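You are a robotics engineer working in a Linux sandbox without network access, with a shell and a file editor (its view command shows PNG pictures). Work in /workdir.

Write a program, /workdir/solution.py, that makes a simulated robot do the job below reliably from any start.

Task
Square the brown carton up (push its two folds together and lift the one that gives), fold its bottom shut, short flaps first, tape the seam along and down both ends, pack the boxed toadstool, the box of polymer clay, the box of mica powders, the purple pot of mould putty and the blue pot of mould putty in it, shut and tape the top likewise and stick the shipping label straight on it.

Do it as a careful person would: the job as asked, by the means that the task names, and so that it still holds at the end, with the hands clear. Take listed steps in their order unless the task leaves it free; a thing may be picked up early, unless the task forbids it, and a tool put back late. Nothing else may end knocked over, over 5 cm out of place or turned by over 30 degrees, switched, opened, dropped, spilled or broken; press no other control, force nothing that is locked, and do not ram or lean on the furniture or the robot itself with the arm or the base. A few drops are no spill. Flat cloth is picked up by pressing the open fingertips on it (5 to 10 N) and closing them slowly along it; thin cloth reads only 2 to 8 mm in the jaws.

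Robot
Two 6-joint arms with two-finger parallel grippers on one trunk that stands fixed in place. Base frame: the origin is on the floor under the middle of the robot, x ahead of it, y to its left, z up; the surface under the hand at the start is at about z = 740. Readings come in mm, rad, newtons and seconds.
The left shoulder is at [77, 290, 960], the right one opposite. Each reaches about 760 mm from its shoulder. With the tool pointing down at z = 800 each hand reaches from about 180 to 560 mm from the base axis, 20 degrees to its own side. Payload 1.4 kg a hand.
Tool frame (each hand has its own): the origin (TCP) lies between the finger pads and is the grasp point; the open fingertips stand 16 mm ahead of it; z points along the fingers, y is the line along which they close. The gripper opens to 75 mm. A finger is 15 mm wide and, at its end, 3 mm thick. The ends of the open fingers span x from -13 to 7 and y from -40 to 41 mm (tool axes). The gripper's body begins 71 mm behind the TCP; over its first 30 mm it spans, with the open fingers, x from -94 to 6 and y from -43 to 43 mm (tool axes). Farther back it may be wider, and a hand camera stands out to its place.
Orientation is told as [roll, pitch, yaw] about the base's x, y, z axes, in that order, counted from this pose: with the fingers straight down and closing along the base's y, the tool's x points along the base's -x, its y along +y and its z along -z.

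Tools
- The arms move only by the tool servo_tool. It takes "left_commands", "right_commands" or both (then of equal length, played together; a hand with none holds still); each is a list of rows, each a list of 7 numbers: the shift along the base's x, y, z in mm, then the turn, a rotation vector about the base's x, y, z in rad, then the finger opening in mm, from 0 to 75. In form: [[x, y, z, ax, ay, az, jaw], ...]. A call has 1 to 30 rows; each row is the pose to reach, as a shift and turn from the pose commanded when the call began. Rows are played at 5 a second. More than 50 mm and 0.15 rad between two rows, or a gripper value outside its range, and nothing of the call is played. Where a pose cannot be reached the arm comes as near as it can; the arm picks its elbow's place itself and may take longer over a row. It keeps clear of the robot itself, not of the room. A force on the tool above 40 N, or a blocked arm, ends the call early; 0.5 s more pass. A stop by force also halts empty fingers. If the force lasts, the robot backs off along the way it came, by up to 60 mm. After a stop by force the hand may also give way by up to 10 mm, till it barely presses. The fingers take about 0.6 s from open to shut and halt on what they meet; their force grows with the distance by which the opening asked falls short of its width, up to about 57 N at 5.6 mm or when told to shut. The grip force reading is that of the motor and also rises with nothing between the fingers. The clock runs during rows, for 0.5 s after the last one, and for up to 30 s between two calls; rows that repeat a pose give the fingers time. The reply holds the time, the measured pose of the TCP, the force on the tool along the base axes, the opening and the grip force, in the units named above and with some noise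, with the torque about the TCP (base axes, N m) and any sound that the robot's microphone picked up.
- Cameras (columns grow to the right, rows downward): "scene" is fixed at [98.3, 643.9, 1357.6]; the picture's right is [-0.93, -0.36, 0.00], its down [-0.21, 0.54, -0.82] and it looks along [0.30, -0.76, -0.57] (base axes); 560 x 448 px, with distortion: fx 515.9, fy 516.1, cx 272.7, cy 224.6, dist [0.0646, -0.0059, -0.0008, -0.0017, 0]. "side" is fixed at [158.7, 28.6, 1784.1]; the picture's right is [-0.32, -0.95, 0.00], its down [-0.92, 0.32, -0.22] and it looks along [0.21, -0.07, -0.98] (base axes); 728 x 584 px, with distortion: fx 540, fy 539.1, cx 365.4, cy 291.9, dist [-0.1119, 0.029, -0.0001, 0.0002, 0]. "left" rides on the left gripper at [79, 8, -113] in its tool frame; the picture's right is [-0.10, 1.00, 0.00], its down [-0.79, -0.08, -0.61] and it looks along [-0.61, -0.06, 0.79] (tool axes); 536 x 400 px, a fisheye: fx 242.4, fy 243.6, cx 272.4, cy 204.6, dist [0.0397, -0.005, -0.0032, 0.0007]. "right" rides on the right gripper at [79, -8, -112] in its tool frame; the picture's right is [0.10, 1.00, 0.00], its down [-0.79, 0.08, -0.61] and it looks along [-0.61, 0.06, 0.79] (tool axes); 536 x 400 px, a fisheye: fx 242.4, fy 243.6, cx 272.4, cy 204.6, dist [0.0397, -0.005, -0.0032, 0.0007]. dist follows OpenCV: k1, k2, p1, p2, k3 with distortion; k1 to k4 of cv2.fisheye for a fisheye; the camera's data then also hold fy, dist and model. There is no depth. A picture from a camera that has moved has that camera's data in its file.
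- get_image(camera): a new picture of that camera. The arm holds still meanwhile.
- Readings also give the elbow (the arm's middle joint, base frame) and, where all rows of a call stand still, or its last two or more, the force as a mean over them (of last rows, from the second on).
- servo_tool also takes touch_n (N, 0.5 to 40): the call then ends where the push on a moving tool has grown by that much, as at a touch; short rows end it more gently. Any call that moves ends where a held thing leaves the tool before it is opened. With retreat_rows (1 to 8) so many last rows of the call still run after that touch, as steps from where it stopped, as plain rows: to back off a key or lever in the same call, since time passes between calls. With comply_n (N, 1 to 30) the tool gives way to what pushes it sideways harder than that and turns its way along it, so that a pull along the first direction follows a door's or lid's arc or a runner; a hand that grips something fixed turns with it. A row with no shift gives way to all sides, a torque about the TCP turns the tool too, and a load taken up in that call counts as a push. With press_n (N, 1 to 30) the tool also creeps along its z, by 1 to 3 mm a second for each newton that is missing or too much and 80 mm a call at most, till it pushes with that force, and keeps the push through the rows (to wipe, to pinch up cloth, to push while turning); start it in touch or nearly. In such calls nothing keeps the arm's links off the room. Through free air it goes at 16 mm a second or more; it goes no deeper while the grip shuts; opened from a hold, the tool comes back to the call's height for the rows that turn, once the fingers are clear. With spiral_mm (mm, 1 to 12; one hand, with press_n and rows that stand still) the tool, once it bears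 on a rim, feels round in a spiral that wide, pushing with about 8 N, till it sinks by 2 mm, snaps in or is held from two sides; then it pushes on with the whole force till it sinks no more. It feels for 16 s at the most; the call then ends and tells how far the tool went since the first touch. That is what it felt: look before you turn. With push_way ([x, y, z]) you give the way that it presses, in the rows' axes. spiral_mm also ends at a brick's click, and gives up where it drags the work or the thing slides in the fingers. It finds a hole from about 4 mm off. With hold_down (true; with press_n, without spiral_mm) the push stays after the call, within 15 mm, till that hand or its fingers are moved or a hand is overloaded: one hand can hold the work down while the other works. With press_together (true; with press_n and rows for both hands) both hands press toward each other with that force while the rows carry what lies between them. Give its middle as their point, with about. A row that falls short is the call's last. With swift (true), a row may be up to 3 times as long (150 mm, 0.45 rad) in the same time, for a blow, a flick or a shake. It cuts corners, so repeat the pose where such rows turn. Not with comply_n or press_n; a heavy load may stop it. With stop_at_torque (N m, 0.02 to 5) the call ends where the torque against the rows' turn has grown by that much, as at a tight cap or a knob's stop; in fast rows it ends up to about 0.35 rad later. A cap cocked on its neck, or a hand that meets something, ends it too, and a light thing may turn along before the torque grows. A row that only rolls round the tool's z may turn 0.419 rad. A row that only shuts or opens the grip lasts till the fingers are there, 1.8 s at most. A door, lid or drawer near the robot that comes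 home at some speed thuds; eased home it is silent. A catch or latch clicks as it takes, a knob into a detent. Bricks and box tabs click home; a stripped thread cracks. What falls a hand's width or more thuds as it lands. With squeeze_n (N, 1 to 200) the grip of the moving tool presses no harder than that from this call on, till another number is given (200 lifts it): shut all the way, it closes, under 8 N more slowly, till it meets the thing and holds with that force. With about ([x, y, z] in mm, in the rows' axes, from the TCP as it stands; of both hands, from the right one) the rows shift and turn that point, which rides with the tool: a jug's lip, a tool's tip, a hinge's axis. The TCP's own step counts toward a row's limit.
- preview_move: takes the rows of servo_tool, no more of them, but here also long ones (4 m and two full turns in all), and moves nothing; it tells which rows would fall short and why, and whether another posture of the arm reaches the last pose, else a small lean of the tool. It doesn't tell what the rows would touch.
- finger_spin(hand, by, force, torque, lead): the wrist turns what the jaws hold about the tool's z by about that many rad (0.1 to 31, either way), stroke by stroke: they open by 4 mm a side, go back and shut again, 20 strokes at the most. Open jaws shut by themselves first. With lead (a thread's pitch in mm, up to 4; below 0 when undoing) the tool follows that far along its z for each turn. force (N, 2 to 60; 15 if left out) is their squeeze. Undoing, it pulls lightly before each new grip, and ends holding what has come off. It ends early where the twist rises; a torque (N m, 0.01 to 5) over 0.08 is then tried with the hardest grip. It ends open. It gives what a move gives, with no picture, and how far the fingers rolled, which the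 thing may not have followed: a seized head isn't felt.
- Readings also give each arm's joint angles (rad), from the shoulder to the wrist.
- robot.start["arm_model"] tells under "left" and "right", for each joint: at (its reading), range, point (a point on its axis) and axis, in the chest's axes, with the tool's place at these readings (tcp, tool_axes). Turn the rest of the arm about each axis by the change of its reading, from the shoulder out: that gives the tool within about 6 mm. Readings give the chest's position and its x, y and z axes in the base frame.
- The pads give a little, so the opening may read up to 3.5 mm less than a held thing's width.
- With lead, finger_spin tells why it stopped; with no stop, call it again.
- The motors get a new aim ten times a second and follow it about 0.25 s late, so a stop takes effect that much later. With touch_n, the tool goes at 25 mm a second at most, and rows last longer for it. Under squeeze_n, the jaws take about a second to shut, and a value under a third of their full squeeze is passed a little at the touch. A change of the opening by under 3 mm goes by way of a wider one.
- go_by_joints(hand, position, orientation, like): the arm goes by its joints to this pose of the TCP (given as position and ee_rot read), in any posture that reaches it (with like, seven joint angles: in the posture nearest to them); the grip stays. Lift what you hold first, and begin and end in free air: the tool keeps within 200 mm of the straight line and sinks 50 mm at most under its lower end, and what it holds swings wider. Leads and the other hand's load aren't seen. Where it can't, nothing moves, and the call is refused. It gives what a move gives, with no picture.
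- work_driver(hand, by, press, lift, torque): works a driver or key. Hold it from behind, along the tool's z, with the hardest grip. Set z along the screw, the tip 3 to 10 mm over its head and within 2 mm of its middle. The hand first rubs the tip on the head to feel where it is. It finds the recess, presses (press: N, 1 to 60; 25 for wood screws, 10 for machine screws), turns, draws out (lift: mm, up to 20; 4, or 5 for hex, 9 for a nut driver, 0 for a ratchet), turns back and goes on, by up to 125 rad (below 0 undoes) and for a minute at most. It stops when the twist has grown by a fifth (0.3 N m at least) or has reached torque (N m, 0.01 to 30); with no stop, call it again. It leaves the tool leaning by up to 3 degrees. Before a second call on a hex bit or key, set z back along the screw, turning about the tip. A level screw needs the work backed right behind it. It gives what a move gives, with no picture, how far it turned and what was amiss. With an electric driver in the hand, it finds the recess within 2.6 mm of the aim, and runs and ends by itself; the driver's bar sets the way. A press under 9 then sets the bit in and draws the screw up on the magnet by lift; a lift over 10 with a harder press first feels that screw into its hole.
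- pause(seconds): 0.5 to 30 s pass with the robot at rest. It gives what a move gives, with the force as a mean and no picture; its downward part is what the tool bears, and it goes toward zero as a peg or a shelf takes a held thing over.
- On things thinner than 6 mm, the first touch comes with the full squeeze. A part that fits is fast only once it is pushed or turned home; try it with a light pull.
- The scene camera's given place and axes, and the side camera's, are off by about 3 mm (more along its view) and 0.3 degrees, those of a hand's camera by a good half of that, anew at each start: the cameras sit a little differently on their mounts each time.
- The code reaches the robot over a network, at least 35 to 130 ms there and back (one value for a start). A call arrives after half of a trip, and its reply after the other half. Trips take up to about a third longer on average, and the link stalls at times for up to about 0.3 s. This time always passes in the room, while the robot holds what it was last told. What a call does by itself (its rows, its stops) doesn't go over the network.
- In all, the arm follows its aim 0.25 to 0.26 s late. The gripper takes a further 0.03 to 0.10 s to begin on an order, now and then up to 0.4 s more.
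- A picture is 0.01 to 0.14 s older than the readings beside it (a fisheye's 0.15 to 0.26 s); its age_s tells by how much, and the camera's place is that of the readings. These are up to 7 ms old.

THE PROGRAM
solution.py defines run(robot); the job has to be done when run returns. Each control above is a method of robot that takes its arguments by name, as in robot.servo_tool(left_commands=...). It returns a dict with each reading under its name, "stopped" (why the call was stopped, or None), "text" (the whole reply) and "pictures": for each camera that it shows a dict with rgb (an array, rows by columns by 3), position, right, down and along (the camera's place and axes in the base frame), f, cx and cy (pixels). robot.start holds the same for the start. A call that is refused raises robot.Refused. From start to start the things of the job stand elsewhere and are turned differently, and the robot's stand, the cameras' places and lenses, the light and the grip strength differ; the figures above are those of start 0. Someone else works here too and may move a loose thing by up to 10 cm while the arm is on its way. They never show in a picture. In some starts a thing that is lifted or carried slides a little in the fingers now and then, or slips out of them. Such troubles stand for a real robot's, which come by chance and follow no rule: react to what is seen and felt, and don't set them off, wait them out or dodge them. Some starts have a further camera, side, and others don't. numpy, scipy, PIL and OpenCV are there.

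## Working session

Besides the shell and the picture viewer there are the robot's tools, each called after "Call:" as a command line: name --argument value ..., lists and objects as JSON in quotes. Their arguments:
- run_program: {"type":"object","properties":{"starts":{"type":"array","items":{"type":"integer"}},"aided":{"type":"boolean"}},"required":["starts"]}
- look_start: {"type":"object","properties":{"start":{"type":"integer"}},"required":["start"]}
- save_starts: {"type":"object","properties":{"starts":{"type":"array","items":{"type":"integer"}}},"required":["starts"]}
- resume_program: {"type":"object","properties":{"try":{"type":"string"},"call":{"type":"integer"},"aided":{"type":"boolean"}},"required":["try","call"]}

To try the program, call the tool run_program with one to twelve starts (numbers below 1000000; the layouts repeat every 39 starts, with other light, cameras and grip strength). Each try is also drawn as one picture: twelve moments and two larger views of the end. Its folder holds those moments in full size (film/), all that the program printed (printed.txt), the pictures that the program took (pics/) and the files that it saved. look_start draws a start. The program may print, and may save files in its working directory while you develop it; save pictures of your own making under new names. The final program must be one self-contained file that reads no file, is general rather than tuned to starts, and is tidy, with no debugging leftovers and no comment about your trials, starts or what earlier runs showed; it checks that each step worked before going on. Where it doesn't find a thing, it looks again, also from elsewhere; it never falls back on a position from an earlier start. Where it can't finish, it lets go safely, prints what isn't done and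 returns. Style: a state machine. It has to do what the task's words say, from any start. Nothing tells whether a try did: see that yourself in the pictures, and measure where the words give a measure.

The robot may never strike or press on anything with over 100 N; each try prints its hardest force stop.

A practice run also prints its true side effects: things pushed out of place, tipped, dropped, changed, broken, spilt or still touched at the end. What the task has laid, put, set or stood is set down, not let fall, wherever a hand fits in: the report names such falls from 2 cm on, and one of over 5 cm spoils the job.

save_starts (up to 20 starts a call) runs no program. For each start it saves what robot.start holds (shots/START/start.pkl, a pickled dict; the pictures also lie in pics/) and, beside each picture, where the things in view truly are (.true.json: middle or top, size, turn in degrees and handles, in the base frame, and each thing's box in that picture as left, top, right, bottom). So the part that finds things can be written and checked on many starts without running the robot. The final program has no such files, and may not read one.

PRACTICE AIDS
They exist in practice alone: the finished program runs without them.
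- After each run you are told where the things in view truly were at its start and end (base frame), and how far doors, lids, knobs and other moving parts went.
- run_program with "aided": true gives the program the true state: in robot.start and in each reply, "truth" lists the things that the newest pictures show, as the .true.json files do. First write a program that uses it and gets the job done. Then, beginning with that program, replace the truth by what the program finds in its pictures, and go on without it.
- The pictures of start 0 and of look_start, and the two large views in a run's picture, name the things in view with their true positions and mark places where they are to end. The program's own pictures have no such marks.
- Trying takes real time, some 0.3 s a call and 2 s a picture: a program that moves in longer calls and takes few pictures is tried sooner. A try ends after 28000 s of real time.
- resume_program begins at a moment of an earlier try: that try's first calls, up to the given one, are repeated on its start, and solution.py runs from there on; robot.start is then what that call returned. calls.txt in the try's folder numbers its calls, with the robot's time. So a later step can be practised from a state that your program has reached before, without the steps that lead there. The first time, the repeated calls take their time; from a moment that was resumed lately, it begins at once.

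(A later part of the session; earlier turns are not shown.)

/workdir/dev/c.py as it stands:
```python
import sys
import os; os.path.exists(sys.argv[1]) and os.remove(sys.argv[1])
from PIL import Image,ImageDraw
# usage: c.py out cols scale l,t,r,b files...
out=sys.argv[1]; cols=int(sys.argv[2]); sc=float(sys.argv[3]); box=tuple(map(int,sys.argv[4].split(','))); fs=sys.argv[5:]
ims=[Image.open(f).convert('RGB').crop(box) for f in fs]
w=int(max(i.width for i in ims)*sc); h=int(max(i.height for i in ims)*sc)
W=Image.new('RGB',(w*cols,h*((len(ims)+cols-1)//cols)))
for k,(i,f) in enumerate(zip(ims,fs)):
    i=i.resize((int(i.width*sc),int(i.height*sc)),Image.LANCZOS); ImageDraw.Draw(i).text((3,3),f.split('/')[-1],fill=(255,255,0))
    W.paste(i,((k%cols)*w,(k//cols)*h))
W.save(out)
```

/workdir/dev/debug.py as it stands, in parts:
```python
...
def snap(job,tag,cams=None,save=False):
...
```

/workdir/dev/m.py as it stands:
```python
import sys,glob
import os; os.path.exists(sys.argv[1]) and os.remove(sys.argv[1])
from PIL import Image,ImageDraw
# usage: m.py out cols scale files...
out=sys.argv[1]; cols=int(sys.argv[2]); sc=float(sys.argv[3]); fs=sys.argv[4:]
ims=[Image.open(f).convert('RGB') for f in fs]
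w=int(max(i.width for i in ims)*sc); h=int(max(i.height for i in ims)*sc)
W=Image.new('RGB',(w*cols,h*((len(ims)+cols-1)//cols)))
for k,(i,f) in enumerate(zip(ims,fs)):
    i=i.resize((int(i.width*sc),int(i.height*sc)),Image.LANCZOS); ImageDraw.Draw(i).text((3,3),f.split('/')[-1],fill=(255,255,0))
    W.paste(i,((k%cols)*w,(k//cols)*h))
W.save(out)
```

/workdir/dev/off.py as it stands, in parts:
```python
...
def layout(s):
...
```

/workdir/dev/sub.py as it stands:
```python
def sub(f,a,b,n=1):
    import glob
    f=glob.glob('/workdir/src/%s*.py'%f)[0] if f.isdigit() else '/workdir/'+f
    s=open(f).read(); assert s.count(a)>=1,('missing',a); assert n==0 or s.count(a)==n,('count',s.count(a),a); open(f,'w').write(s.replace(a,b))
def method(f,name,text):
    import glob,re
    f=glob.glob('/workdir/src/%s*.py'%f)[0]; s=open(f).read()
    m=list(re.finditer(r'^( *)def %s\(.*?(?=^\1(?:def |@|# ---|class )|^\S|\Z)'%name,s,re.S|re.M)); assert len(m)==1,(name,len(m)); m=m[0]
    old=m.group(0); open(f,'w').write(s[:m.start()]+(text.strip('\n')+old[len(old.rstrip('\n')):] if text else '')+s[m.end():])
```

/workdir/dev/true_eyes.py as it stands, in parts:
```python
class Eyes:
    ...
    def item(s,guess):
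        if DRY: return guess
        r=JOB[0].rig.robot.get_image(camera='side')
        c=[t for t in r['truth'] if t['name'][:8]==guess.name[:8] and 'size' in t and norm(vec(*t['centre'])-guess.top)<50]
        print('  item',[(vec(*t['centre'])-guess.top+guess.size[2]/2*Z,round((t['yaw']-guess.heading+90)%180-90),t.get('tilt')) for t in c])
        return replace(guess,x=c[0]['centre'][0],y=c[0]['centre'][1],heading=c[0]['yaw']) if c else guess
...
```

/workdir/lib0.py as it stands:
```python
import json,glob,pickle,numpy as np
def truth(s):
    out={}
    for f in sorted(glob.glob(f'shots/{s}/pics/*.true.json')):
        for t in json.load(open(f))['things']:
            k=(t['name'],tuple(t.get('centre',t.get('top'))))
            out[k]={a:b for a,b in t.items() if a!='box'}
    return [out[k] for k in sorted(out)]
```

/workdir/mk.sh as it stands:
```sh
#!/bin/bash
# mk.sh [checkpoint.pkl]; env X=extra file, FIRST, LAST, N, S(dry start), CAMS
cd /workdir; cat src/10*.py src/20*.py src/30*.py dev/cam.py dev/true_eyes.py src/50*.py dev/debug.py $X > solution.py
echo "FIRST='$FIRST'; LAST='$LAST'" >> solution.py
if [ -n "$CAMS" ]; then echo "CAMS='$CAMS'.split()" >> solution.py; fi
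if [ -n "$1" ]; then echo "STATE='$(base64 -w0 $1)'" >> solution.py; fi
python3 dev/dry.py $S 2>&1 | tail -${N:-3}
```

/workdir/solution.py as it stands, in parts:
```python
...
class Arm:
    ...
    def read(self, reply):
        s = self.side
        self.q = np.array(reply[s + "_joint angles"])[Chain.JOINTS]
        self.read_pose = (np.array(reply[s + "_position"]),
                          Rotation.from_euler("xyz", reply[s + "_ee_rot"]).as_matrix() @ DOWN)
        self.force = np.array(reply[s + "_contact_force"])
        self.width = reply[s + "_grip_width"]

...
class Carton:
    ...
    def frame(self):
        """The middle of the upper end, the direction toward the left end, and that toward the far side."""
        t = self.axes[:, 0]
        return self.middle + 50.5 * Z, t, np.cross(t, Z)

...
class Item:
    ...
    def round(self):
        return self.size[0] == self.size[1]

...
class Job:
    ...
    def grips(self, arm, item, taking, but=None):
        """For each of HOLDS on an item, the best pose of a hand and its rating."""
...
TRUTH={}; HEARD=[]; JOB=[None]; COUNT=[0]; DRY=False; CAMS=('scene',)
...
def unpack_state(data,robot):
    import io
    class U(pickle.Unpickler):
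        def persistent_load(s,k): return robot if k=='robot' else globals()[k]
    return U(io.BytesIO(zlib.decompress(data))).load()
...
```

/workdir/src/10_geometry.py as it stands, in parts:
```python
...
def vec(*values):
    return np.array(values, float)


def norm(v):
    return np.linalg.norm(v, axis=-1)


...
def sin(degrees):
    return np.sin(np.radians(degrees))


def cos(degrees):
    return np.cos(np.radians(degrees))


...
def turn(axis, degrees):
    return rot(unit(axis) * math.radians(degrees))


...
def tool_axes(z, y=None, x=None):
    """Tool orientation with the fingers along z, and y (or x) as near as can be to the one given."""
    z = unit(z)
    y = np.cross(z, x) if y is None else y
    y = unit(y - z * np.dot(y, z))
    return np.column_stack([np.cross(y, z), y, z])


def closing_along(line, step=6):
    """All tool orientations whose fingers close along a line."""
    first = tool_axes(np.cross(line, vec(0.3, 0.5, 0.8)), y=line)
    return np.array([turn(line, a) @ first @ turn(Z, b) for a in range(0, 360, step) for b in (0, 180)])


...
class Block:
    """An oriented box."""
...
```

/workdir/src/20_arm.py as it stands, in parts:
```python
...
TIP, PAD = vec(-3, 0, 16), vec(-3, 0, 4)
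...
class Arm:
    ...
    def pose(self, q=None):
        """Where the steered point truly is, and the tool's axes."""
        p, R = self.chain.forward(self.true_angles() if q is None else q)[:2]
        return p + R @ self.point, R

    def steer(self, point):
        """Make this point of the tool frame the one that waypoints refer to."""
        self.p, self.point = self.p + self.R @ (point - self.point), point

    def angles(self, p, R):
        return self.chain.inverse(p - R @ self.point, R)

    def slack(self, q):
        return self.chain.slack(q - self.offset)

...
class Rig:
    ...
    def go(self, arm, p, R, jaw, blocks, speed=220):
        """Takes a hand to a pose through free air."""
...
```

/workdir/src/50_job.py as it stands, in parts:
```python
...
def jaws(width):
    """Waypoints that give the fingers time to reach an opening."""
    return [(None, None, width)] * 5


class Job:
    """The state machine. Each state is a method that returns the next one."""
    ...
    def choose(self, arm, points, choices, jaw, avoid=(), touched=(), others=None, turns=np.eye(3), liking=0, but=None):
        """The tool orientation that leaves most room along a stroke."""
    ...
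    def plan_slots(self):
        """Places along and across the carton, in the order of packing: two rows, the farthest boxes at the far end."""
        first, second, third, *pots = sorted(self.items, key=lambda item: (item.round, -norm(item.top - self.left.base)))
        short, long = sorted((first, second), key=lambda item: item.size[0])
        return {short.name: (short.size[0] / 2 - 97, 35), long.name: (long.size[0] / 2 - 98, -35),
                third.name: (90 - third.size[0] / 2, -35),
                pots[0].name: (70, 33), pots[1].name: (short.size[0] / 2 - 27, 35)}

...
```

```bash
cd /workdir; cat > dev/ld.py <<'E'
import sys,base64; sys.path.insert(0,'/workdir')
import solution as S
from solution import *
def load(f):
    job,name,n,T,c=S.unpack_state(open(f,'rb').read(),None); S.TRUTH.update(T); S.DRY=True; return job
E
cat > /tmp/t1.py <<'E'
exec(open('/workdir/dev/ld.py').read())
job=load('runs/048_start1/ck_157.pkl'); c=job.carton=replace(job.carton,flaps=(-14,)*4); print(c)
top,t,n=c.frame()
for it in job.items[:4]:
  print(it.name,it.size)
  for dh in (0,90):
    sa,sb=it.size[:2] if dh==0 else it.size[1::-1]
    A=np.linspace(-(99-sa/2),99-sa/2,7); B=np.linspace(-(66-sb/2),66-sb/2,5)
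    print(' turn',dh,'along',A.round())
    for b in B:
        print('  %4d'%b,' | '.join(''.join('%4d'%max(-99,100*job.grips(arm,replace(it,x=(top+a*t+b*n)[0],y=(top+a*t+b*n)[1],heading=c.heading+dh,level=748),False)[0].max()) for a in A) for arm in job.rig.arms))
E
time python3 /tmp/t1.py
```

```text
Carton(x=np.float64(464.0102660259169), y=np.float64(-83.02891397573896), heading=139.0, corner=90.8, roll=270, flaps=(-14, -14, -14, -14), sealed=True)
boxed toadstool (72.0, 52.0, 42.0)
 turn 0 along [-63. -42. -21.   0.  21.  42.  63.]
   -40   23  14 -29 -27 -24 -17 -10 |   21  21  14 -23 -30 -27 -23
   -20   85  40 -16 -15 -16  -1  -2 |   73  58  55  45  45  44  36
     0   90  38 -15 -17 -17  -3  -2 |   90  78  80  85  85  85  85
    20   85  35 -13 -17 -19  -5  -1 |   85  75  78  85  85  85  82
    40   12   7 -29 -28 -25 -16 -10 |   24  40  45  41  41  34  21
 turn 90 along [-73. -49. -24.   0.  24.  49.  73.]
   -30  -99 -99 -99  -6  -6 -25 -99 |  -10  -4  -4  -4  -4  -4  -6
   -15  -99 -99 -99 -16 -16 -25 -99 |  -16 -10 -10 -10 -10 -10 -16
     0  -99 -99 -99  -9  -2 -30 -99 |   -9   2   2   2   2   2 -14
    15  -99 -99 -99 -16 -15 -27 -99 |  -20 -14 -14 -14 -14 -14 -17
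    30  -99 -99 -99 -10 -10 -27 -99 |  -33 -19 -19 -19 -19 -19 -33
box of polymer clay (62.0, 54.0, 34.0)
 turn 0 along [-68. -45. -23.   0.  23.  45.  68.]
   -39   10  15 -35 -29 -18 -11 -11 |   -1  11   5 -37 -17 -22 -19
   -19   85  43 -27 -27 -10  -9  -4 |   64  42  58  30  30  34  36
     0   90  45 -25 -26 -10  -7  -3 |   85  78  78  84  85  85  83
    19   85  40 -23 -26 -10  -6  -3 |   82  74  75  85  85  82  71
    39   10  11 -31 -32 -18 -17 -10 |   20  28  34  34  34  28  21
 turn 90 along [-72. -48. -24.   0.  24.  48.  72.]
   -35  -99 -99 -31   0   0 -29 -99 |  -12  -8  -7  -7  -7  -7 -14
   -17  -99 -99 -30  -1   2 -35 -99 |   -1   2   2   2   2   2  -2
     0  -99 -99 -99 -21 -14 -37 -99 |  -21  -9  -9  -9  -9  -9 -26
    17  -99 -99 -99  -1  -1 -39 -99 |  -21  -9  -9  -9  -9  -9 -19
    35  -99 -99 -99  -4  -4 -41 -99 |  -28 -19 -19 -19 -19 -19 -28
box of mica powders (76.0, 36.0, 32.0)
 turn 0 along [-61. -41. -20.   0.  20.  41.  61.]
   -48   12  12 -38 -27 -34 -17 -10 |    6  13  13 -15 -33 -25 -10
   -24   85  44 -28 -25 -25  -8  -3 |   80  80  76  68  68  65  54
     0   90  42 -30 -26 -28 -10  -2 |   85  78  78  85  85  85  78
    24   85  40 -32 -24 -30 -12  -2 |   82  75  75  85  82  82  75
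    48   12  12 -39 -32 -36 -18 -10 |   19  20  23  23  23  20  19
 turn 90 along [-81. -54. -27.   0.  27.  54.  81.]
   -28  -99 -99 -99 -10 -10 -17 -99 |  -18  -8  -8  -8  -8  -8 -12
   -14  -99 -99 -99 -24 -21 -21 -99 |  -25 -18 -18 -18 -18 -18 -24
     0  -99 -99 -99 -24 -17 -21 -99 |  -24 -12 -12 -12 -12 -12 -29
    14  -99 -99 -99 -25 -23 -24 -99 |  -26 -14 -14 -14 -14 -14 -28
    28  -99 -99 -99 -13 -13 -20 -99 |  -19 -12 -12 -12 -12 -12 -24
pot of mould putty (54.0, 54.0, 42.0)
 turn 0 along [-72. -48. -24.   0.  24.  48.  72.]
   -39   76  13 -29 -15 -10 -10 -11 |    9  14  22  -2 -21 -12  -9
   -19   90  25 -20 -10  -6  -9  -8 |   73  70  84  65  50  44  45
     0   88  14 -18 -12  -8  -6  -6 |   86  85  85  85  85  85  83
    19   89  17 -18 -10  -7  -4 -10 |   90  60  82  85  85  85  77
    39   71 -12 -25 -14 -14 -11 -11 |   78  48  46  71  82  51  73
 turn 90 along [-72. -48. -24.   0.  24.  48.  72.]
   -39  -32 -29   2   2   0  -6 -91 |   -1   4   7  13  15  15 -12
   -19  -99 -31 -18   0   1 -16 -89 |   -1   4   4   4   4   1   0
     0  -99 -25 -13  -9  -2  -3 -95 |   -9   8   8   8   8   8 -14
    19  -99 -20 -18  -1  -7 -17 -99 |  -18 -10 -10 -10 -10 -11 -18
    39  -99 -41  -1  14  14  -7 -97 |  -20 -14 -13 -13 -13 -13 -21
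real	0m38.670s
user	1m7.198s
sys	0m3.239s
```

```bash
cd /workdir; python3 - <<'E'
import sys; sys.path.insert(0,'dev')
from sub import *
method('50','plan_slots','''    def plan_slots(self):
        """Places along and across the carton, in the order of packing."""
        clay, toadstool, mica = sorted((item for item in self.items if not item.round), key=lambda item: item.size[0])
        pots = sorted((item for item in self.items if item.round), key=lambda item: norm(item.top - self.right.base))
        return {clay.name: (-66, 33), toadstool.name: (-61, -32), mica.name: (45, -26),
                pots[0].name: (70, 34), pots[1].name: (5, 35)}''')
E
FIRST=flare_flaps LAST=fold_short_flaps N=12 CAMS=scene ./mk.sh runs/048_start1/ck_157.pkl
```

```text
  rated flare_flaps right 1.19 [ 0.4  0.2 -0.9] [ 0.1 -1.  -0.1]
  rated flare_flaps left 1.12 [ 0.2 -0.5 -0.9] [-1.  -0.1 -0.2]
  rated flare_flaps right 1.21 [ 0.5  0.2 -0.9] [-0.1 -1.  -0.2]
  rated flare_flaps left 1.06 [ 0.2 -0.3 -0.9] [-0.9 -0.4 -0. ]
box of polymer clay left 0.55 [ 535.5 -101.4  782. ] [ 0.5 -0.3 -0.8] [ 0.6 -0.2 -0.8]
boxed toadstool left 0.10 [ 489.1 -147.2  790. ] [ 0.6 -0.3 -0.8] [ 0.4 -0.5 -0.8]
box of mica powders left 0.39 [380. 130. 772.] [ 0.3  0.  -1. ] [ 0.  0. -1.]
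box of mica powders right 0.44 [413.  -73.1 780. ] [ 0.2  0.3 -0.9] [-0.3  0.2 -0.9]
pot of mould putty right 0.33 [433.5 -11.4 790. ] [ 0.5  0.5 -0.7] [-0.3  0.6 -0.7]
pot of mould putty2 left 0.90 [380. 145. 782.] [-0.1 -0.2 -1. ] [-0.2 -0.2 -1. ]
pot of mould putty2 right 0.77 [483.2 -53.3 790. ] [ 0.1  0.1 -1. ] [ 0.2  0.2 -1. ]
time 231.5000000000001 cpu 11.707505226135254
```

Call:
resume_program --try "048_start1" --call 157 --aided true

```text
start 1: the program ran to its end; ended at 598 s after 130 calls; force stops 0; side effects: none; picture: runs/051_start1/film.png
truly, at the start (base frame, mm): brown carton middle [505.0, 35.0, 742.0], turned -90.0 degrees; boxed toadstool middle [611.0, 346.0, 761.0], turned 155.0 degrees; brown carton inside top [460.0, 35.0, 818.0], turned -90.0 degrees; box of polymer clay middle [553.0, 222.0, 757.0], turned -32.0 degrees; box of mica powders middle [638.0, 186.0, 756.0], turned -100.0 degrees; pot of mould putty middle [460.0, 227.0, 761.0], turned 107.0 degrees; pot of mould putty middle [417.0, 336.0, 761.0], turned 16.0 degrees; shipping label middle [675.0, -285.0, 815.0], turned -90.0 degrees; brown carton left bottom flap middle [420.0, 65.0, 748.0], turned to 0.0 degrees (shut 90.0, open 0.0); red tape gun middle [469.0, -378.0, 769.0], turned 6.0 degrees; brown carton front bottom flap middle [416.0, 35.0, 742.0], turned to 0.0 degrees (shut 90.0, open 0.0); brown carton left wall middle [505.0, 65.0, 748.0], turned to 2.0 degrees (shut 90.0, open 0.0); brown carton left top flap middle [590.0, 65.0, 748.0], turned to 0.0 degrees (shut 90.0, open 0.0); brown carton right bottom flap middle [420.0, -145.0, 744.0], turned to -0.0 degrees (shut 90.0, open 0.0); brown carton front top flap middle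 [594.0, 35.0, 742.0], turned to 0.0 degrees (shut 90.0, open 0.0); brown carton back bottom flap middle [416.0, -115.0, 751.0], turned to 0.0 degrees (shut 90.0, open 0.0)
truly, at the end (base frame, mm): brown carton middle [501.0, -26.0, 792.0], turned -44.0 degrees; boxed toadstool middle [473.0, -152.0, 768.0], turned 132.0 degrees; brown carton inside top [448.0, -82.0, 748.0], turned -44.0 degrees; box of polymer clay middle [521.0, -103.0, 764.0], turned -44.0 degrees; box of mica powders middle [397.0, -68.0, 763.0], turned -43.0 degrees; pot of mould putty middle [419.0, -4.0, 768.0], turned 180.0 degrees; pot of mould putty middle [466.0, -47.0, 766.0], turned 151.0 degrees; shipping label middle [675.0, -285.0, 815.0], turned -90.0 degrees; brown carton front top flap middle [505.0, -22.0, 881.0], turned to -8.6 degrees (shut 90.0, open 0.0); brown carton left top flap middle [365.0, -2.0, 877.0], turned to -11.1 degrees (shut 90.0, open 0.0); brown carton back top flap middle [390.0, -140.0, 881.0], turned to -8.8 degrees (shut 90.0, open 0.0); brown carton right top flap middle [529.0, -159.0, 877.0], turned to -9.1 degrees (shut 90.0, open 0.0); brown carton left wall middle [370.0, -8.0, 792.0], turned to 90.8 degrees (shut 90.0, open 0.0); brown carton back wall middle [394.0, -136.0, 792.0], turned to 89.2 degrees (shut 90.0, open 0.0); brown carton right wall middle [525.0, -155.0, 792.0], turned to 90.8 degrees (shut 90.0, open 0.0); brown carton front bottom flap middle [475.0, -54.0, 742.0], turned to 90.0 degrees (shut 90.0, open 0.0)
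truly, parts that move: brown carton left bottom flap turns from 90 (shut) to 0 (open) degrees: 0 at the start, 0 to 89.8 on the way, 89.7 at the end; brown carton front bottom flap turns from 90 (shut) to 0 (open) degrees: 0 at the start, 0 to 90.1 on the way, 90 at the end; brown carton left wall turns from 90 (shut) to 0 (open) degrees: 2 at the start, 2 to 90.8 on the way, 90.8 at the end; brown carton left top flap turns from 90 (shut) to 0 (open) degrees: 0 at the start, -12.1 to 0.2 on the way, -11.1 at the end; brown carton right bottom flap turns from 90 (shut) to 0 (open) degrees: -0 at the start, -0 to 89.8 on the way, 89.7 at the end; brown carton front top flap turns from 90 (shut) to 0 (open) degrees: 0 at the start, -8.7 to 0.4 on the way, -8.6 at the end; brown carton back bottom flap turns from 90 (shut) to 0 (open) degrees: 0 at the start, 0 to 90.1 on the way, 90 at the end; brown carton right top flap turns from 90 (shut) to 0 (open) degrees: 0.3 at the start, -9.1 to 0.3 on the way, -9.1 at the end
n bb=90 bt=-9 lt=-11 lw=91 rb=90 rt=-9 (511,-26,792|136,90) l(1,-1,-1)w75 r(0,0,0)w75 
CK 174 pack
box of polymer clay left 0.55 [ 527.5 -102.4  782. ] [ 0.5 -0.3 -0.8] [ 0.6 -0.2 -0.8]
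29 put bb=90 fb=90 ft=-9 lb=90 lw=91 rb=90 rt=-9 (511,-26,792|136,90) l(-1,-1,6)w54 r(0,0,-2)w75 
  item [(array([ 1.5, -1.6, -1. ]), 0, 0)]
30 carton bt=-9 fb=90 ft=-9 lt=-11 lw=91 rb=90 rt=-9 (511,-26,792|136,90) l(-1,-1,-3)w63 r(0,0,-2)w75 
CK 188 pack
boxed toadstool left 0.11 [ 478.7 -145.7  790. ] [ 0.5 -0.2 -0.8] [ 0.3 -0.5 -0.8]
31 put bb=90 bt=-9 fb=90 lb=90 lw=91 rb=90 rt=-9 (511,-26,792|136,90) l(1,-1,4)w48 r(0,1,-3)w75 
  item [(array([-1.7, -8.3, -1. ]), -4, 0)]
32 carton bb=90 bt=-9 ft=-9 lt=-11 lw=91 rb=90 rt=-9 (506,-29,792|136,90) l(2,0,-6)w61 r(0,1,-3)w75 
CK 202 pack
box of mica powders left 0.39 [380. 130. 772.] [ 0.3  0.  -1. ] [ 0.  0. -1.]
33 put bb=90 bt=-9 fb=90 ft=-9 lb=90 lt=-11 lw=91 (506,-29,792|136,90) l(0,-3,9)w36 r(-1,1,-4)w75 
  item [(array([-2.,  4.,  0.]), 1, 0)]
34 carton bb=90 bt=-9 fb=90 ft=-9 lb=90 lt=-11 lw=91 (506,-29,792|136,90) l(-1,-2,0)w45 r(0,1,-4)w75 
CK 218 pack
box of mica powders right 0.44 [401.7 -70.7 780. ] [ 0.2  0.3 -0.9] [-0.2  0.2 -0.9]
35 put bb=90 bt=-9 fb=90 lb=90 lt=-12 lw=91 rb=90 (505,-28,792|136,90) l(-1,-1,-1)w74 r(5,1,4)w34 
  item [(array([-0.7,  3.7, -1. ]), 0, 0)]
36 carton bb=90 bt=-9 ft=-9 lb=90 lt=-11 lw=91 rt=-9 (503,-27,792|136,90) l(-1,-1,-1)w74 r(0,0,-3)w45 
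CK 234 pack
pot of mould putty right 0.31 [422.4  -8.2 790. ] [ 0.5  0.5 -0.7] [-0.3  0.7 -0.7]
37 put bb=90 fb=90 ft=-9 lb=90 lt=-12 lw=91 rb=90 (503,-27,792|136,90) l(-1,-1,-2)w74 r(2,-2,1)w52 
  item [(array([-3.4,  4.2, -1. ]), 44, 0)]
38 carton bb=90 bt=-9 fb=90 ft=-9 lb=90 lt=-11 lw=91 rt=-9 (501,-26,792|136,90) l(-1,-1,-2)w74 r(2,-3,-4)w63 
CK 250 pack
pot of mould putty2 left 0.90 [380. 145. 782.] [-0.1 -0.2 -1. ] [-0.2 -0.2 -1. ]
39 put bb=90 bt=-9 fb=90 ft=-9 lb=90 lt=-11 lw=91 rb=90 (501,-26,792|136,90) l(0,0,1)w53 r(-1,0,-1)w75 
  item [(array([-4., -1.,  0.]), -44, 0)]
40 carton bb=90 bt=-9 fb=90 ft=-9 lb=90 lt=-11 lw=91 (501,-26,792|136,90) l(-1,0,-2)w63 r(-1,0,-1)w75 
CK 267 pack
pot of mould putty2 right 0.77 [467.8 -51.6 790. ] [ 0.1  0.1 -1. ] [ 0.2  0.2 -1. ]
41 put bb=90 fb=90 ft=-9 lb=90 lw=91 rb=90 (501,-26,792|136,90) l(-1,0,1)w75 r(0,0,3)w54 
  item [(array([-1.8,  4.6, -3. ]), 15, 4)]
42 carton bt=-9 fb=90 ft=-9 lb=90 lt=-11 lw=91 rt=-9 (501,-26,792|136,90) l(-2,0,1)w75 r(0,0,-2)w63 
CK 287 pack
CK 287 fold_short_flaps
```

```bash
cd /workdir; python3 dev/m.py /tmp/m.png 2 0.9 runs/051_start1/s42_carton_side.png runs/051_start1/s42_carton_right.png; LAST=label N=30 CAMS=scene ./mk.sh runs/051_start1/ck_287.pkl
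```

```text
  rated pinch_flap left 1.11 [ 0.7 -0.5 -0.5] [-0.3  0.5 -0.8]
  rated bend_short_flap right 1.06 [-0.1  0.2 -1. ] [ 0.4 -0.9 -0.2]
  rated bend_short_flap right 1.04 [-0.1  0.3 -0.9] [ 0.4 -0.9 -0.3]
  rated bend_short_flap right 1.01 [-0.1  0.5 -0.8] [ 0.2 -0.8 -0.5]
  rated bend_short_flap right 0.87 [ 0.1  0.7 -0.7] [-0.2 -0.7 -0.7]
  rated pinch_flap right 1.00 [ 0.   0.3 -1. ] [-0.7  0.7  0.2]
  rated bend_short_flap left 1.10 [ 0.1 -0.3 -1. ] [-0.5  0.8 -0.3]
  rated bend_short_flap left 1.20 [ 0.3 -0.3 -0.9] [-0.5  0.7 -0.4]
  rated bend_short_flap left 1.18 [ 0.4 -0.6 -0.7] [-0.4  0.6 -0.7]
  rated bend_short_flap left 1.09 [ 0.7 -0.6 -0.5] [-0.4  0.3 -0.9]
  rated fold_long_flaps right 0.73 [ 0.3  0.3 -0.9] [-0.6 -0.7 -0.4]
  rated fold_long_flaps left -0.28 [ 0.7 -0.7 -0.3] [-0.2  0.2 -1. ]
  rated fold_long_flaps right 1.08 [ 0.1  0.1 -1. ] [-0.7 -0.7 -0.2]
  rated fold_long_flaps left 1.02 [ 0.6 -0.6 -0.5] [-0.4  0.4 -0.8]
  rated tape left 1.30 [ 0.4 -0.4 -0.8] [-0.6  0.6 -0.5]
  rated tape left 1.02 [-0.  -0.7 -0.7] [-0.8  0.4 -0.4]
time 199.09999999999997 cpu 6.5805747509002686
```

View /tmp/m.png

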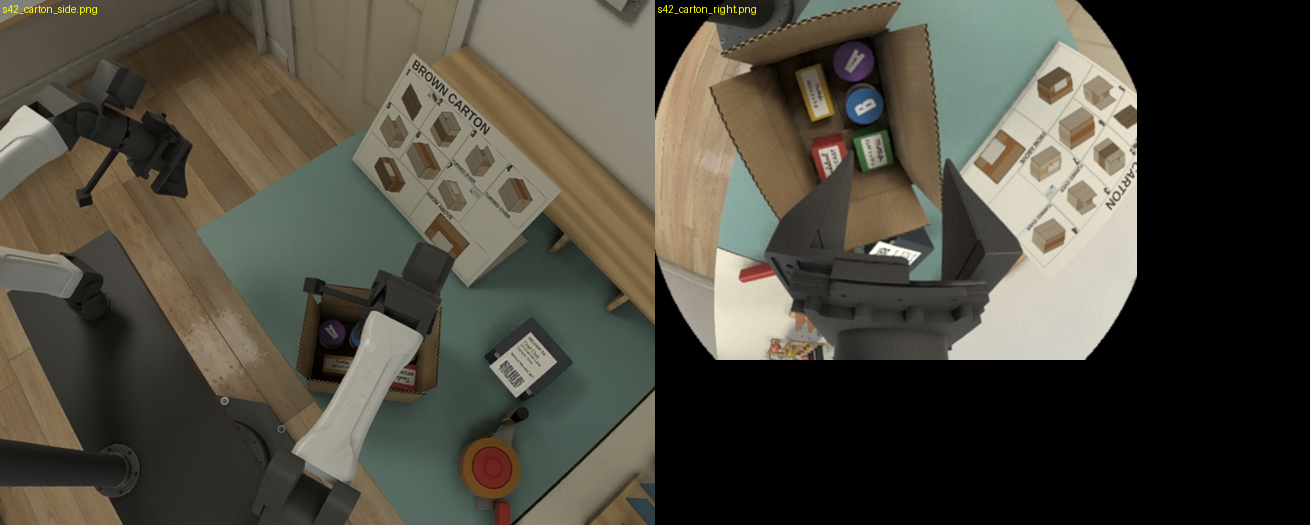

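Call:
resume_program --try "051_start1" --call 287 --aided true

```text
start 1: the program ran to its end; ended at 817 s after 92 calls; force stops 0; side effects: none; picture: runs/052_start1/film.png
truly, at the start (base frame, mm): brown carton middle [505.0, 35.0, 742.0], turned -90.0 degrees; boxed toadstool middle [611.0, 346.0, 761.0], turned 155.0 degrees; brown carton inside top [460.0, 35.0, 818.0], turned -90.0 degrees; box of polymer clay middle [553.0, 222.0, 757.0], turned -32.0 degrees; box of mica powders middle [638.0, 186.0, 756.0], turned -100.0 degrees; pot of mould putty middle [460.0, 227.0, 761.0], turned 107.0 degrees; pot of mould putty middle [417.0, 336.0, 761.0], turned 16.0 degrees; shipping label middle [675.0, -285.0, 815.0], turned -90.0 degrees; brown carton left bottom flap middle [420.0, 65.0, 748.0], turned to 0.0 degrees (shut 90.0, open 0.0); red tape gun middle [469.0, -378.0, 769.0], turned 6.0 degrees; brown carton front bottom flap middle [416.0, 35.0, 742.0], turned to 0.0 degrees (shut 90.0, open 0.0); brown carton left wall middle [505.0, 65.0, 748.0], turned to 2.0 degrees (shut 90.0, open 0.0); brown carton left top flap middle [590.0, 65.0, 748.0], turned to 0.0 degrees (shut 90.0, open 0.0); brown carton right bottom flap middle [420.0, -145.0, 744.0], turned to -0.0 degrees (shut 90.0, open 0.0); brown carton front top flap middle [594.0, 35.0, 742.0], turned to 0.0 degrees (shut 90.0, open 0.0); brown carton back bottom flap middle [416.0, -115.0, 751.0], turned to 0.0 degrees (shut 90.0, open 0.0)
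truly, at the end (base frame, mm): brown carton middle [497.0, -36.0, 792.0], turned -44.0 degrees; shipping label middle [675.0, -285.0, 815.0], turned -90.0 degrees; brown carton back top flap middle [415.0, -117.0, 843.0], turned to 90.1 degrees (shut 90.0, open 0.0); brown carton back wall middle [388.0, -145.0, 792.0], turned to 89.3 degrees (shut 90.0, open 0.0); red tape gun middle [479.0, -427.0, 769.0], turned 48.0 degrees; brown carton right top flap middle [492.0, -138.0, 839.0], turned to 90.0 degrees (shut 90.0, open 0.0); brown carton right wall middle [519.0, -165.0, 792.0], turned to 90.7 degrees (shut 90.0, open 0.0); brown carton left top flap middle [393.0, -43.0, 839.0], turned to 90.0 degrees (shut 90.0, open 0.0); brown carton front top flap middle [470.0, -64.0, 843.0], turned to 90.3 degrees (shut 90.0, open 0.0); brown carton left wall middle [366.0, -16.0, 792.0], turned to 90.7 degrees (shut 90.0, open 0.0)
truly, parts that move: brown carton left bottom flap turns from 90 (shut) to 0 (open) degrees: 0 at the start, 0 to 89.8 on the way, 89.7 at the end; brown carton front bottom flap turns from 90 (shut) to 0 (open) degrees: 0 at the start, 0 to 90.1 on the way, 90 at the end; brown carton left wall turns from 90 (shut) to 0 (open) degrees: 2 at the start, 2 to 90.8 on the way, 90.7 at the end; brown carton left top flap turns from 90 (shut) to 0 (open) degrees: 0 at the start, -12.1 to 130.1 on the way, 90 at the end; brown carton right bottom flap turns from 90 (shut) to 0 (open) degrees: -0 at the start, -0 to 89.8 on the way, 89.7 at the end; brown carton front top flap turns from 90 (shut) to 0 (open) degrees: 0 at the start, -8.7 to 90.3 on the way, 90.3 at the end; brown carton back bottom flap turns from 90 (shut) to 0 (open) degrees: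 0 at the start, 0 to 90.1 on the way, 90 at the end; brown carton right top flap turns from 90 (shut) to 0 (open) degrees: 0.3 at the start, -9.1 to 130.1 on the way, 90 at the end
43 bent bb=90 bt=-14 fb=90 lt=-11 lw=91 rb=90 rt=130 (500,-23,792|137,90) l(1,2,0)w2 r(0,-5,2)w0 
44 carton bb=90 bt=-9 ft=-8 lb=90 lt=-11 lw=91 rt=70 (497,-37,792|135,90) l(-2,-2,-1)w50 r(0,1,-3)w75 
CK 302 fold_short_flaps
45 bent bb=90 bt=-13 fb=90 lb=90 lt=130 lw=91 rt=70 (497,-37,792|135,90) l(6,-6,7)w0 r(1,-1,-2)w2 
46 carton bb=90 bt=-9 ft=-8 lt=71 lw=91 rb=90 rt=70 (497,-37,792|135,90) l(0,-1,0)w75 r(1,1,-2)w50 
CK 316 fold_short_flaps
CK 316 fold_long_flaps
47 pressed bb=90 bt=-9 fb=90 ft=-8 lb=90 lt=105 lw=91 rt=93 (497,-37,792|135,90) l(-1,-1,0)w75 r(-4,1,-2)w75 
  tight fold_long_flaps 895 left -0.27
48 far bb=90 bt=-9 ft=60 lb=90 lt=87 lw=91 rt=88 (497,-36,792|136,90) l(2,0,0)w2 r(1,0,-3)w75 
49 near bb=90 bt=90 ft=61 lb=90 lt=90 lw=91 rt=90 (497,-36,792|136,90) l(1,-1,-1)w2 r(1,0,-1)w0 
50 carton bb=90 bt=90 fb=90 ft=90 lb=90 lt=90 lw=91 rt=90 (497,-36,792|136,90) l(4,0,3)w44 r(-1,2,-2)w0 
CK 337 tape
51 gun bt=90 ft=90 lb=90 lt=90 lw=91 rt=90 (497,-36,792|136,90) l(-13,11,1)w44 r(-2,2,-7)w22 
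52 begun bt=90 ft=90 lb=90 lt=90 lw=91 rt=90 (497,-36,792|136,90) l(-12,11,1)w44 r(1,-7,-6)w22 riprip+rip
53 beside bt=90 ft=90 lb=90 lt=90 lw=91 rt=90 (497,-36,792|136,90) l(0,1,-1)w0 r(0,-7,-7)w22 
54 along bt=90 ft=90 lb=90 lt=90 lw=91 rt=90 (497,-36,792|136,90) l(0,2,-1)w0 r(-19,11,-37)w22 ripriprip
55 down bt=90 ft=90 lb=90 lt=90 lw=91 rt=90 (497,-36,792|136,90) l(0,1,-1)w0 r(2,-10,0)w22 rip
56 gun bb=90 bt=90 ft=90 lb=90 lt=90 lw=91 rt=90 (497,-36,792|136,90) l(0,1,0)w0 r(-1,-2,-5)w65 snap
57 carton bb=90 bt=90 ft=90 lb=90 lt=90 lw=91 rt=90 (497,-36,792|136,90) l(1,2,0)w75 r(1,0,0)w75 
CK 379 label
```

```bash
cd /workdir; cd runs/052_start1; python3 ../../dev/m.py /tmp/m.png 2 1 s57_carton_side.png s57_carton_right.png s57_carton_left.png s56_gun_right.png
```

```text
(no output)
```

View /tmp/m.png

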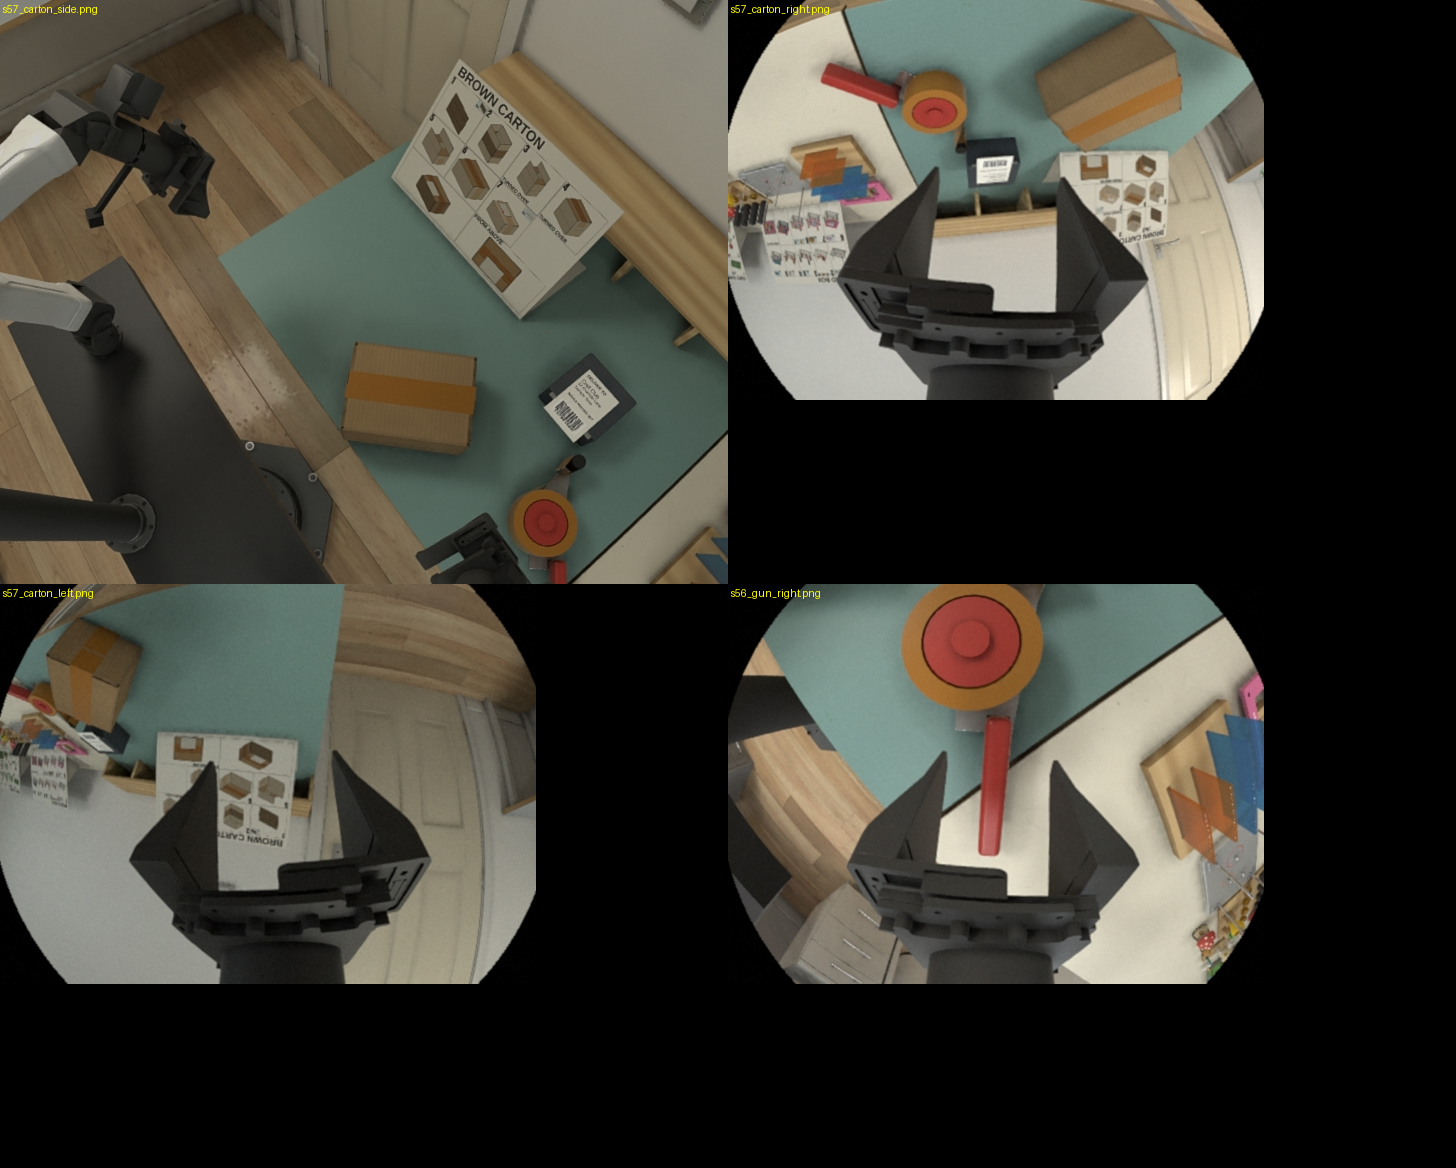

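```bash
cd /workdir; cat > dev/x.py <<'E'
def trial(self):
    arm,move=self.right,self.rig.move
    self.eyes.furniture[3]=Block('printer',(701,-285,776),(110,110,72))
    c=vec(675,-285,815); u=X
    arm.steer(PAD)
    end=c-(57-12)*u
    ch=closing_along(Z,3); ch=ch[ch[:,:,2]@u>0.95]
    R=self.choose(arm,[end-50*u,end,end+40*Z],ch,30,liking=ch[:,:,2]@u*5)
    self.go(arm,end-50*u,R,30)
    snap(self,'before',('right','scene'))
    move({arm:[(end,),()]},speed=40)
    snap(self,'at',('right',))
    move({arm:jaws(0)},speed=40)
    def lab(tag,cams=('right','scene')):
        s=snap(self,tag,cams); print({k:v for k,v in s.get('shipping label',{}).items() if k not in('box','name')},arm.pose()[0],arm.force)
    lab('shut')
    move({arm:[(end+10*Z,)]},speed=20); lab('up10')
    move({arm:[(end+30*Z,)]},speed=20); lab('up30')
    move({arm:[(end+70*Z-20*u,)]},speed=20); lab('up70')
    move({arm:[(end+120*Z-60*u,)]},speed=40); lab('up120',('right','scene','side'))
Job.trial=trial
E
X=dev/x.py FIRST=trial N=30 CAMS=scene ./mk.sh runs/052_start1/ck_379.pkl | grep -v '^{}'
```

```text
  rated trial right -100.61 [ 1.  -0.3  0. ] [-0.3 -1.   0. ]
TROUBLE the right hand finds no posture for its work [('trial', 1250), ('choose', 722)]
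time 0.0 cpu 0.012708187103271484
```

Call:
resume_program --try "052_start1" --call 379 --aided true

```text
start 1: the program ran to its end; ended at 817 s after 0 calls; force stops 0; side effects: none; picture: runs/053_start1/film.png
truly, at the start (base frame, mm): brown carton middle [505.0, 35.0, 742.0], turned -90.0 degrees; boxed toadstool middle [611.0, 346.0, 761.0], turned 155.0 degrees; brown carton inside top [460.0, 35.0, 818.0], turned -90.0 degrees; box of polymer clay middle [553.0, 222.0, 757.0], turned -32.0 degrees; box of mica powders middle [638.0, 186.0, 756.0], turned -100.0 degrees; pot of mould putty middle [460.0, 227.0, 761.0], turned 107.0 degrees; pot of mould putty middle [417.0, 336.0, 761.0], turned 16.0 degrees; shipping label middle [675.0, -285.0, 815.0], turned -90.0 degrees; brown carton left bottom flap middle [420.0, 65.0, 748.0], turned to 0.0 degrees (shut 90.0, open 0.0); red tape gun middle [469.0, -378.0, 769.0], turned 6.0 degrees; brown carton front bottom flap middle [416.0, 35.0, 742.0], turned to 0.0 degrees (shut 90.0, open 0.0); brown carton left wall middle [505.0, 65.0, 748.0], turned to 2.0 degrees (shut 90.0, open 0.0); brown carton left top flap middle [590.0, 65.0, 748.0], turned to 0.0 degrees (shut 90.0, open 0.0); brown carton right bottom flap middle [420.0, -145.0, 744.0], turned to -0.0 degrees (shut 90.0, open 0.0); brown carton front top flap middle [594.0, 35.0, 742.0], turned to 0.0 degrees (shut 90.0, open 0.0); brown carton back bottom flap middle [416.0, -115.0, 751.0], turned to 0.0 degrees (shut 90.0, open 0.0)
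truly, at the end (base frame, mm): brown carton middle [497.0, -36.0, 792.0], turned -44.0 degrees; boxed toadstool middle [467.0, -161.0, 768.0], turned 131.0 degrees; box of polymer clay middle [516.0, -112.0, 764.0], turned -44.0 degrees; box of mica powders middle [393.0, -77.0, 763.0], turned -44.0 degrees; pot of mould putty middle [415.0, -12.0, 768.0], turned 179.0 degrees; pot of mould putty middle [463.0, -58.0, 766.0], turned 150.0 degrees; shipping label middle [675.0, -285.0, 815.0], turned -90.0 degrees; brown carton back top flap middle [415.0, -117.0, 843.0], turned to 90.1 degrees (shut 90.0, open 0.0); brown carton back wall middle [388.0, -145.0, 792.0], turned to 89.3 degrees (shut 90.0, open 0.0); red tape gun middle [479.0, -427.0, 769.0], turned 48.0 degrees; brown carton right top flap middle [492.0, -138.0, 839.0], turned to 90.0 degrees (shut 90.0, open 0.0); brown carton right wall middle [519.0, -165.0, 792.0], turned to 90.7 degrees (shut 90.0, open 0.0); brown carton left top flap middle [393.0, -43.0, 839.0], turned to 90.0 degrees (shut 90.0, open 0.0); brown carton front top flap middle [470.0, -64.0, 843.0], turned to 90.3 degrees (shut 90.0, open 0.0); brown carton right bottom flap middle [492.0, -138.0, 745.0], turned to 89.7 degrees (shut 90.0, open 0.0); brown carton left wall middle [366.0, -16.0, 792.0], turned to 90.7 degrees (shut 90.0, open 0.0)
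truly, parts that move: brown carton left bottom flap turns from 90 (shut) to 0 (open) degrees: 0 at the start, 0 to 89.7 on the way, 89.7 at the end; brown carton front bottom flap turns from 90 (shut) to 0 (open) degrees: 0 at the start, 0 to 90 on the way, 90 at the end; brown carton left wall turns from 90 (shut) to 0 (open) degrees: 2 at the start, 2 to 90.8 on the way, 90.7 at the end; brown carton left top flap turns from 90 (shut) to 0 (open) degrees: 0 at the start, -11.1 to 130.1 on the way, 90 at the end; brown carton right bottom flap turns from 90 (shut) to 0 (open) degrees: -0 at the start, -0 to 89.7 on the way, 89.7 at the end; brown carton front top flap turns from 90 (shut) to 0 (open) degrees: 0 at the start, -8.6 to 90.3 on the way, 90.3 at the end; brown carton back bottom flap turns from 90 (shut) to 0 (open) degrees: 0 at the start, 0 to 90 on the way, 90 at the end; brown carton back top flap turns from 90 (shut) to 0 (open) degrees: -8.8 at the start, -13.8 to 90.3 on the way, 90.1 at the end
  tight trial 1250 right -100.61
TROUBLE the right hand finds no posture for its work [('trial', 1250), ('choose', 722)]
```

```bash
cd /workdir; cat > /tmp/t2.py <<'E'
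exec(open('/workdir/dev/off.py').read())
for s in range(20):
    T={t['name']:t for t in truth(s)}; l=T.get('shipping label'); f=T.get('label feeder')
    if not l: print(s,'none'); continue
    if s==0: print(l,f)
    u=turn(Z,l['yaw']+90)@X; c=vec(*l['centre']); out=[]
    for arm in (L,R):
        arm.point=PAD; row=[]
        for yaw in (-60,-30,0,30,60):
            d=turn(Z,yaw)@u; p=c-45*u-np.sign(yaw)*20*np.cross(Z,u)
            best=99
            for pitch in range(0,50,3):
                z=d*cos(pitch)-Z*sin(pitch)
                if max(arm.slack(arm.angles(p,tool_axes(z,y=k*Z))) for k in (1,-1))>0.02: best=pitch;break
            row.append(best)
        out.append(' '.join('%2d'%b for b in row))
    print('%2d'%s,c[:2],'%4d'%(l['yaw']+90),' | '.join(out),layout(s)[0].x.round())
E
python3 /tmp/t2.py; python3 dev/c.py /tmp/m.png 2 3 480,300,700,480 runs/052_start1/s57_carton_side.png
```

```text
{'name': 'shipping label', 'centre': [606.0, -346.0, 815.0], 'size': [76.0, 114.0, 0.0], 'yaw': -109.0, 'tilt': 0, 'foot_top_z': [814.0, 816.0]} None
 0 [ 606. -346.]  -19 99 99 99 99 99 | 99  0  9  9  0 311.0
 1 [ 675. -285.]    0 99 99 99 99 99 |  0  0  6  0  0 505.0
 2 [ 788. -309.]   31 99 99 99 99 99 |  0  0  0 99 99 463.0
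 3 [ 684. -383.]   22 99 99 99 99 99 |  0  3  0  0 99 430.0
 4 [ 615. -261.]   21  0 99 99 99 99 |  0 12  9  0 99 389.0
 5 [ 664. -318.]   -6 99 99 99 99 99 |  9  0  6  0  0 460.0
 6 [ 707. -439.]  -38 99 99 99 99 99 | 99  0  0  0  0 366.0
 7 [ 525. -335.]    0  0  0 99 99 99 |  6 12 21  9  9 355.0
 8 [ 705. -348.]   -2 99 99 99 99 99 |  0  0  0  0  0 427.0
 9 [ 663. -245.]   -9 12  6 99 99 99 | 99  0  3  3  0 387.0
10 [ 625. -385.]    0 99 99 99 99 99 |  0  6  9  0 99 455.0
11 [ 735. -402.]   -8 99 99 99 99 99 |  0  0  0  0  0 441.0
12 [ 670. -359.]  -33 99 99 99 99 99 | 99  0  0  6  0 489.0
13 [ 712. -186.]  -30 99 99 99 99 99 | 99 99  0  0  0 504.0
14 [ 692. -254.]  -18 99 99 99 99 99 | 99  0  0  3  0 342.0
15 [ 703. -505.]  -24 99 99 99 99 99 | 99  0  0  0  0 499.0
16 [ 667. -318.]  -34 99 99 99 99 99 | 99 99  0  6  0 432.0
17 [ 611. -432.]    6 99 99 99 99 99 |  0  9  6  0 99 388.0
18 [ 642. -391.]    2 99 99 99 99 99 |  0  6  6  0 99 449.0
19 [ 675. -385.]    0 99 99 99 99 99 |  0  0  3  0 99 505.0
```

View /tmp/m.png

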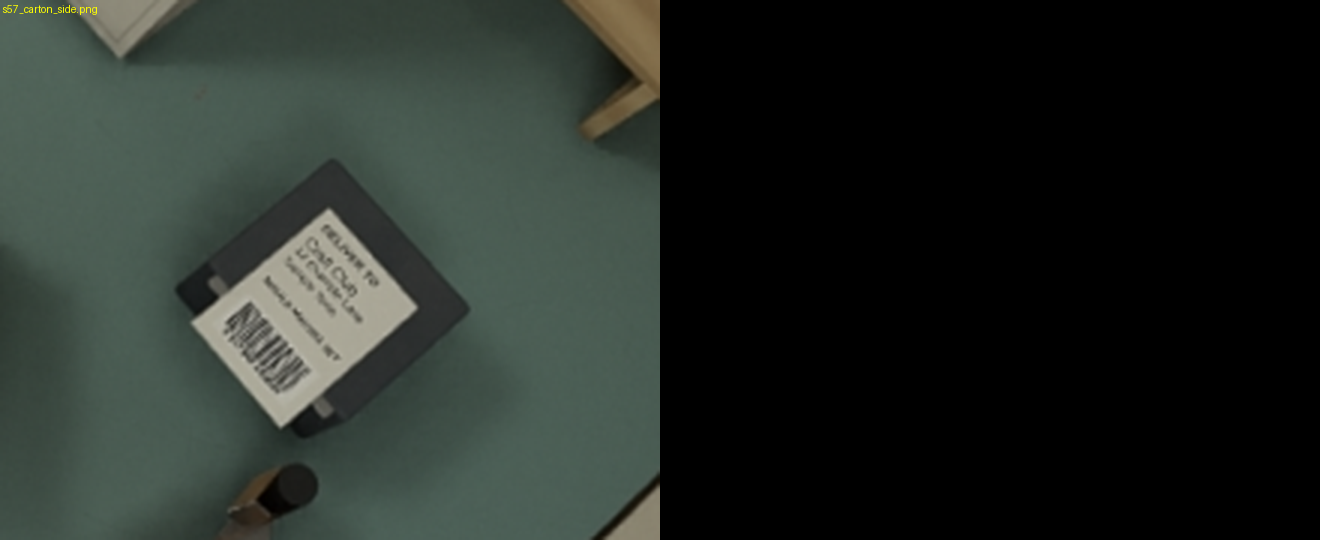

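```bash
cd /workdir; python3 - <<'E'
import sys; sys.path.insert(0,'dev')
from sub import *
sub('dev/x.py',"ch=closing_along(Z,3); ch=ch[ch[:,:,2]@u>0.95]","ch=np.array([tool_axes(u*cos(12)-Z*sin(12),y=k*Z) for k in (1,-1)])")
sub('dev/x.py',"(57-12)","(57-8)")
sub('dev/x.py',"(701,-285,776),(110,110,72)","(705,-285,776),(110,120,72)")
E
X=dev/x.py FIRST=trial N=30 CAMS=scene ./mk.sh runs/052_start1/ck_379.pkl | grep -v '^{}'
```

```text
  rated trial right 0.29 [ 1.   0.  -0.2] [ 0. -1.  0.]
time 16.0 cpu 0.06633520126342773
```

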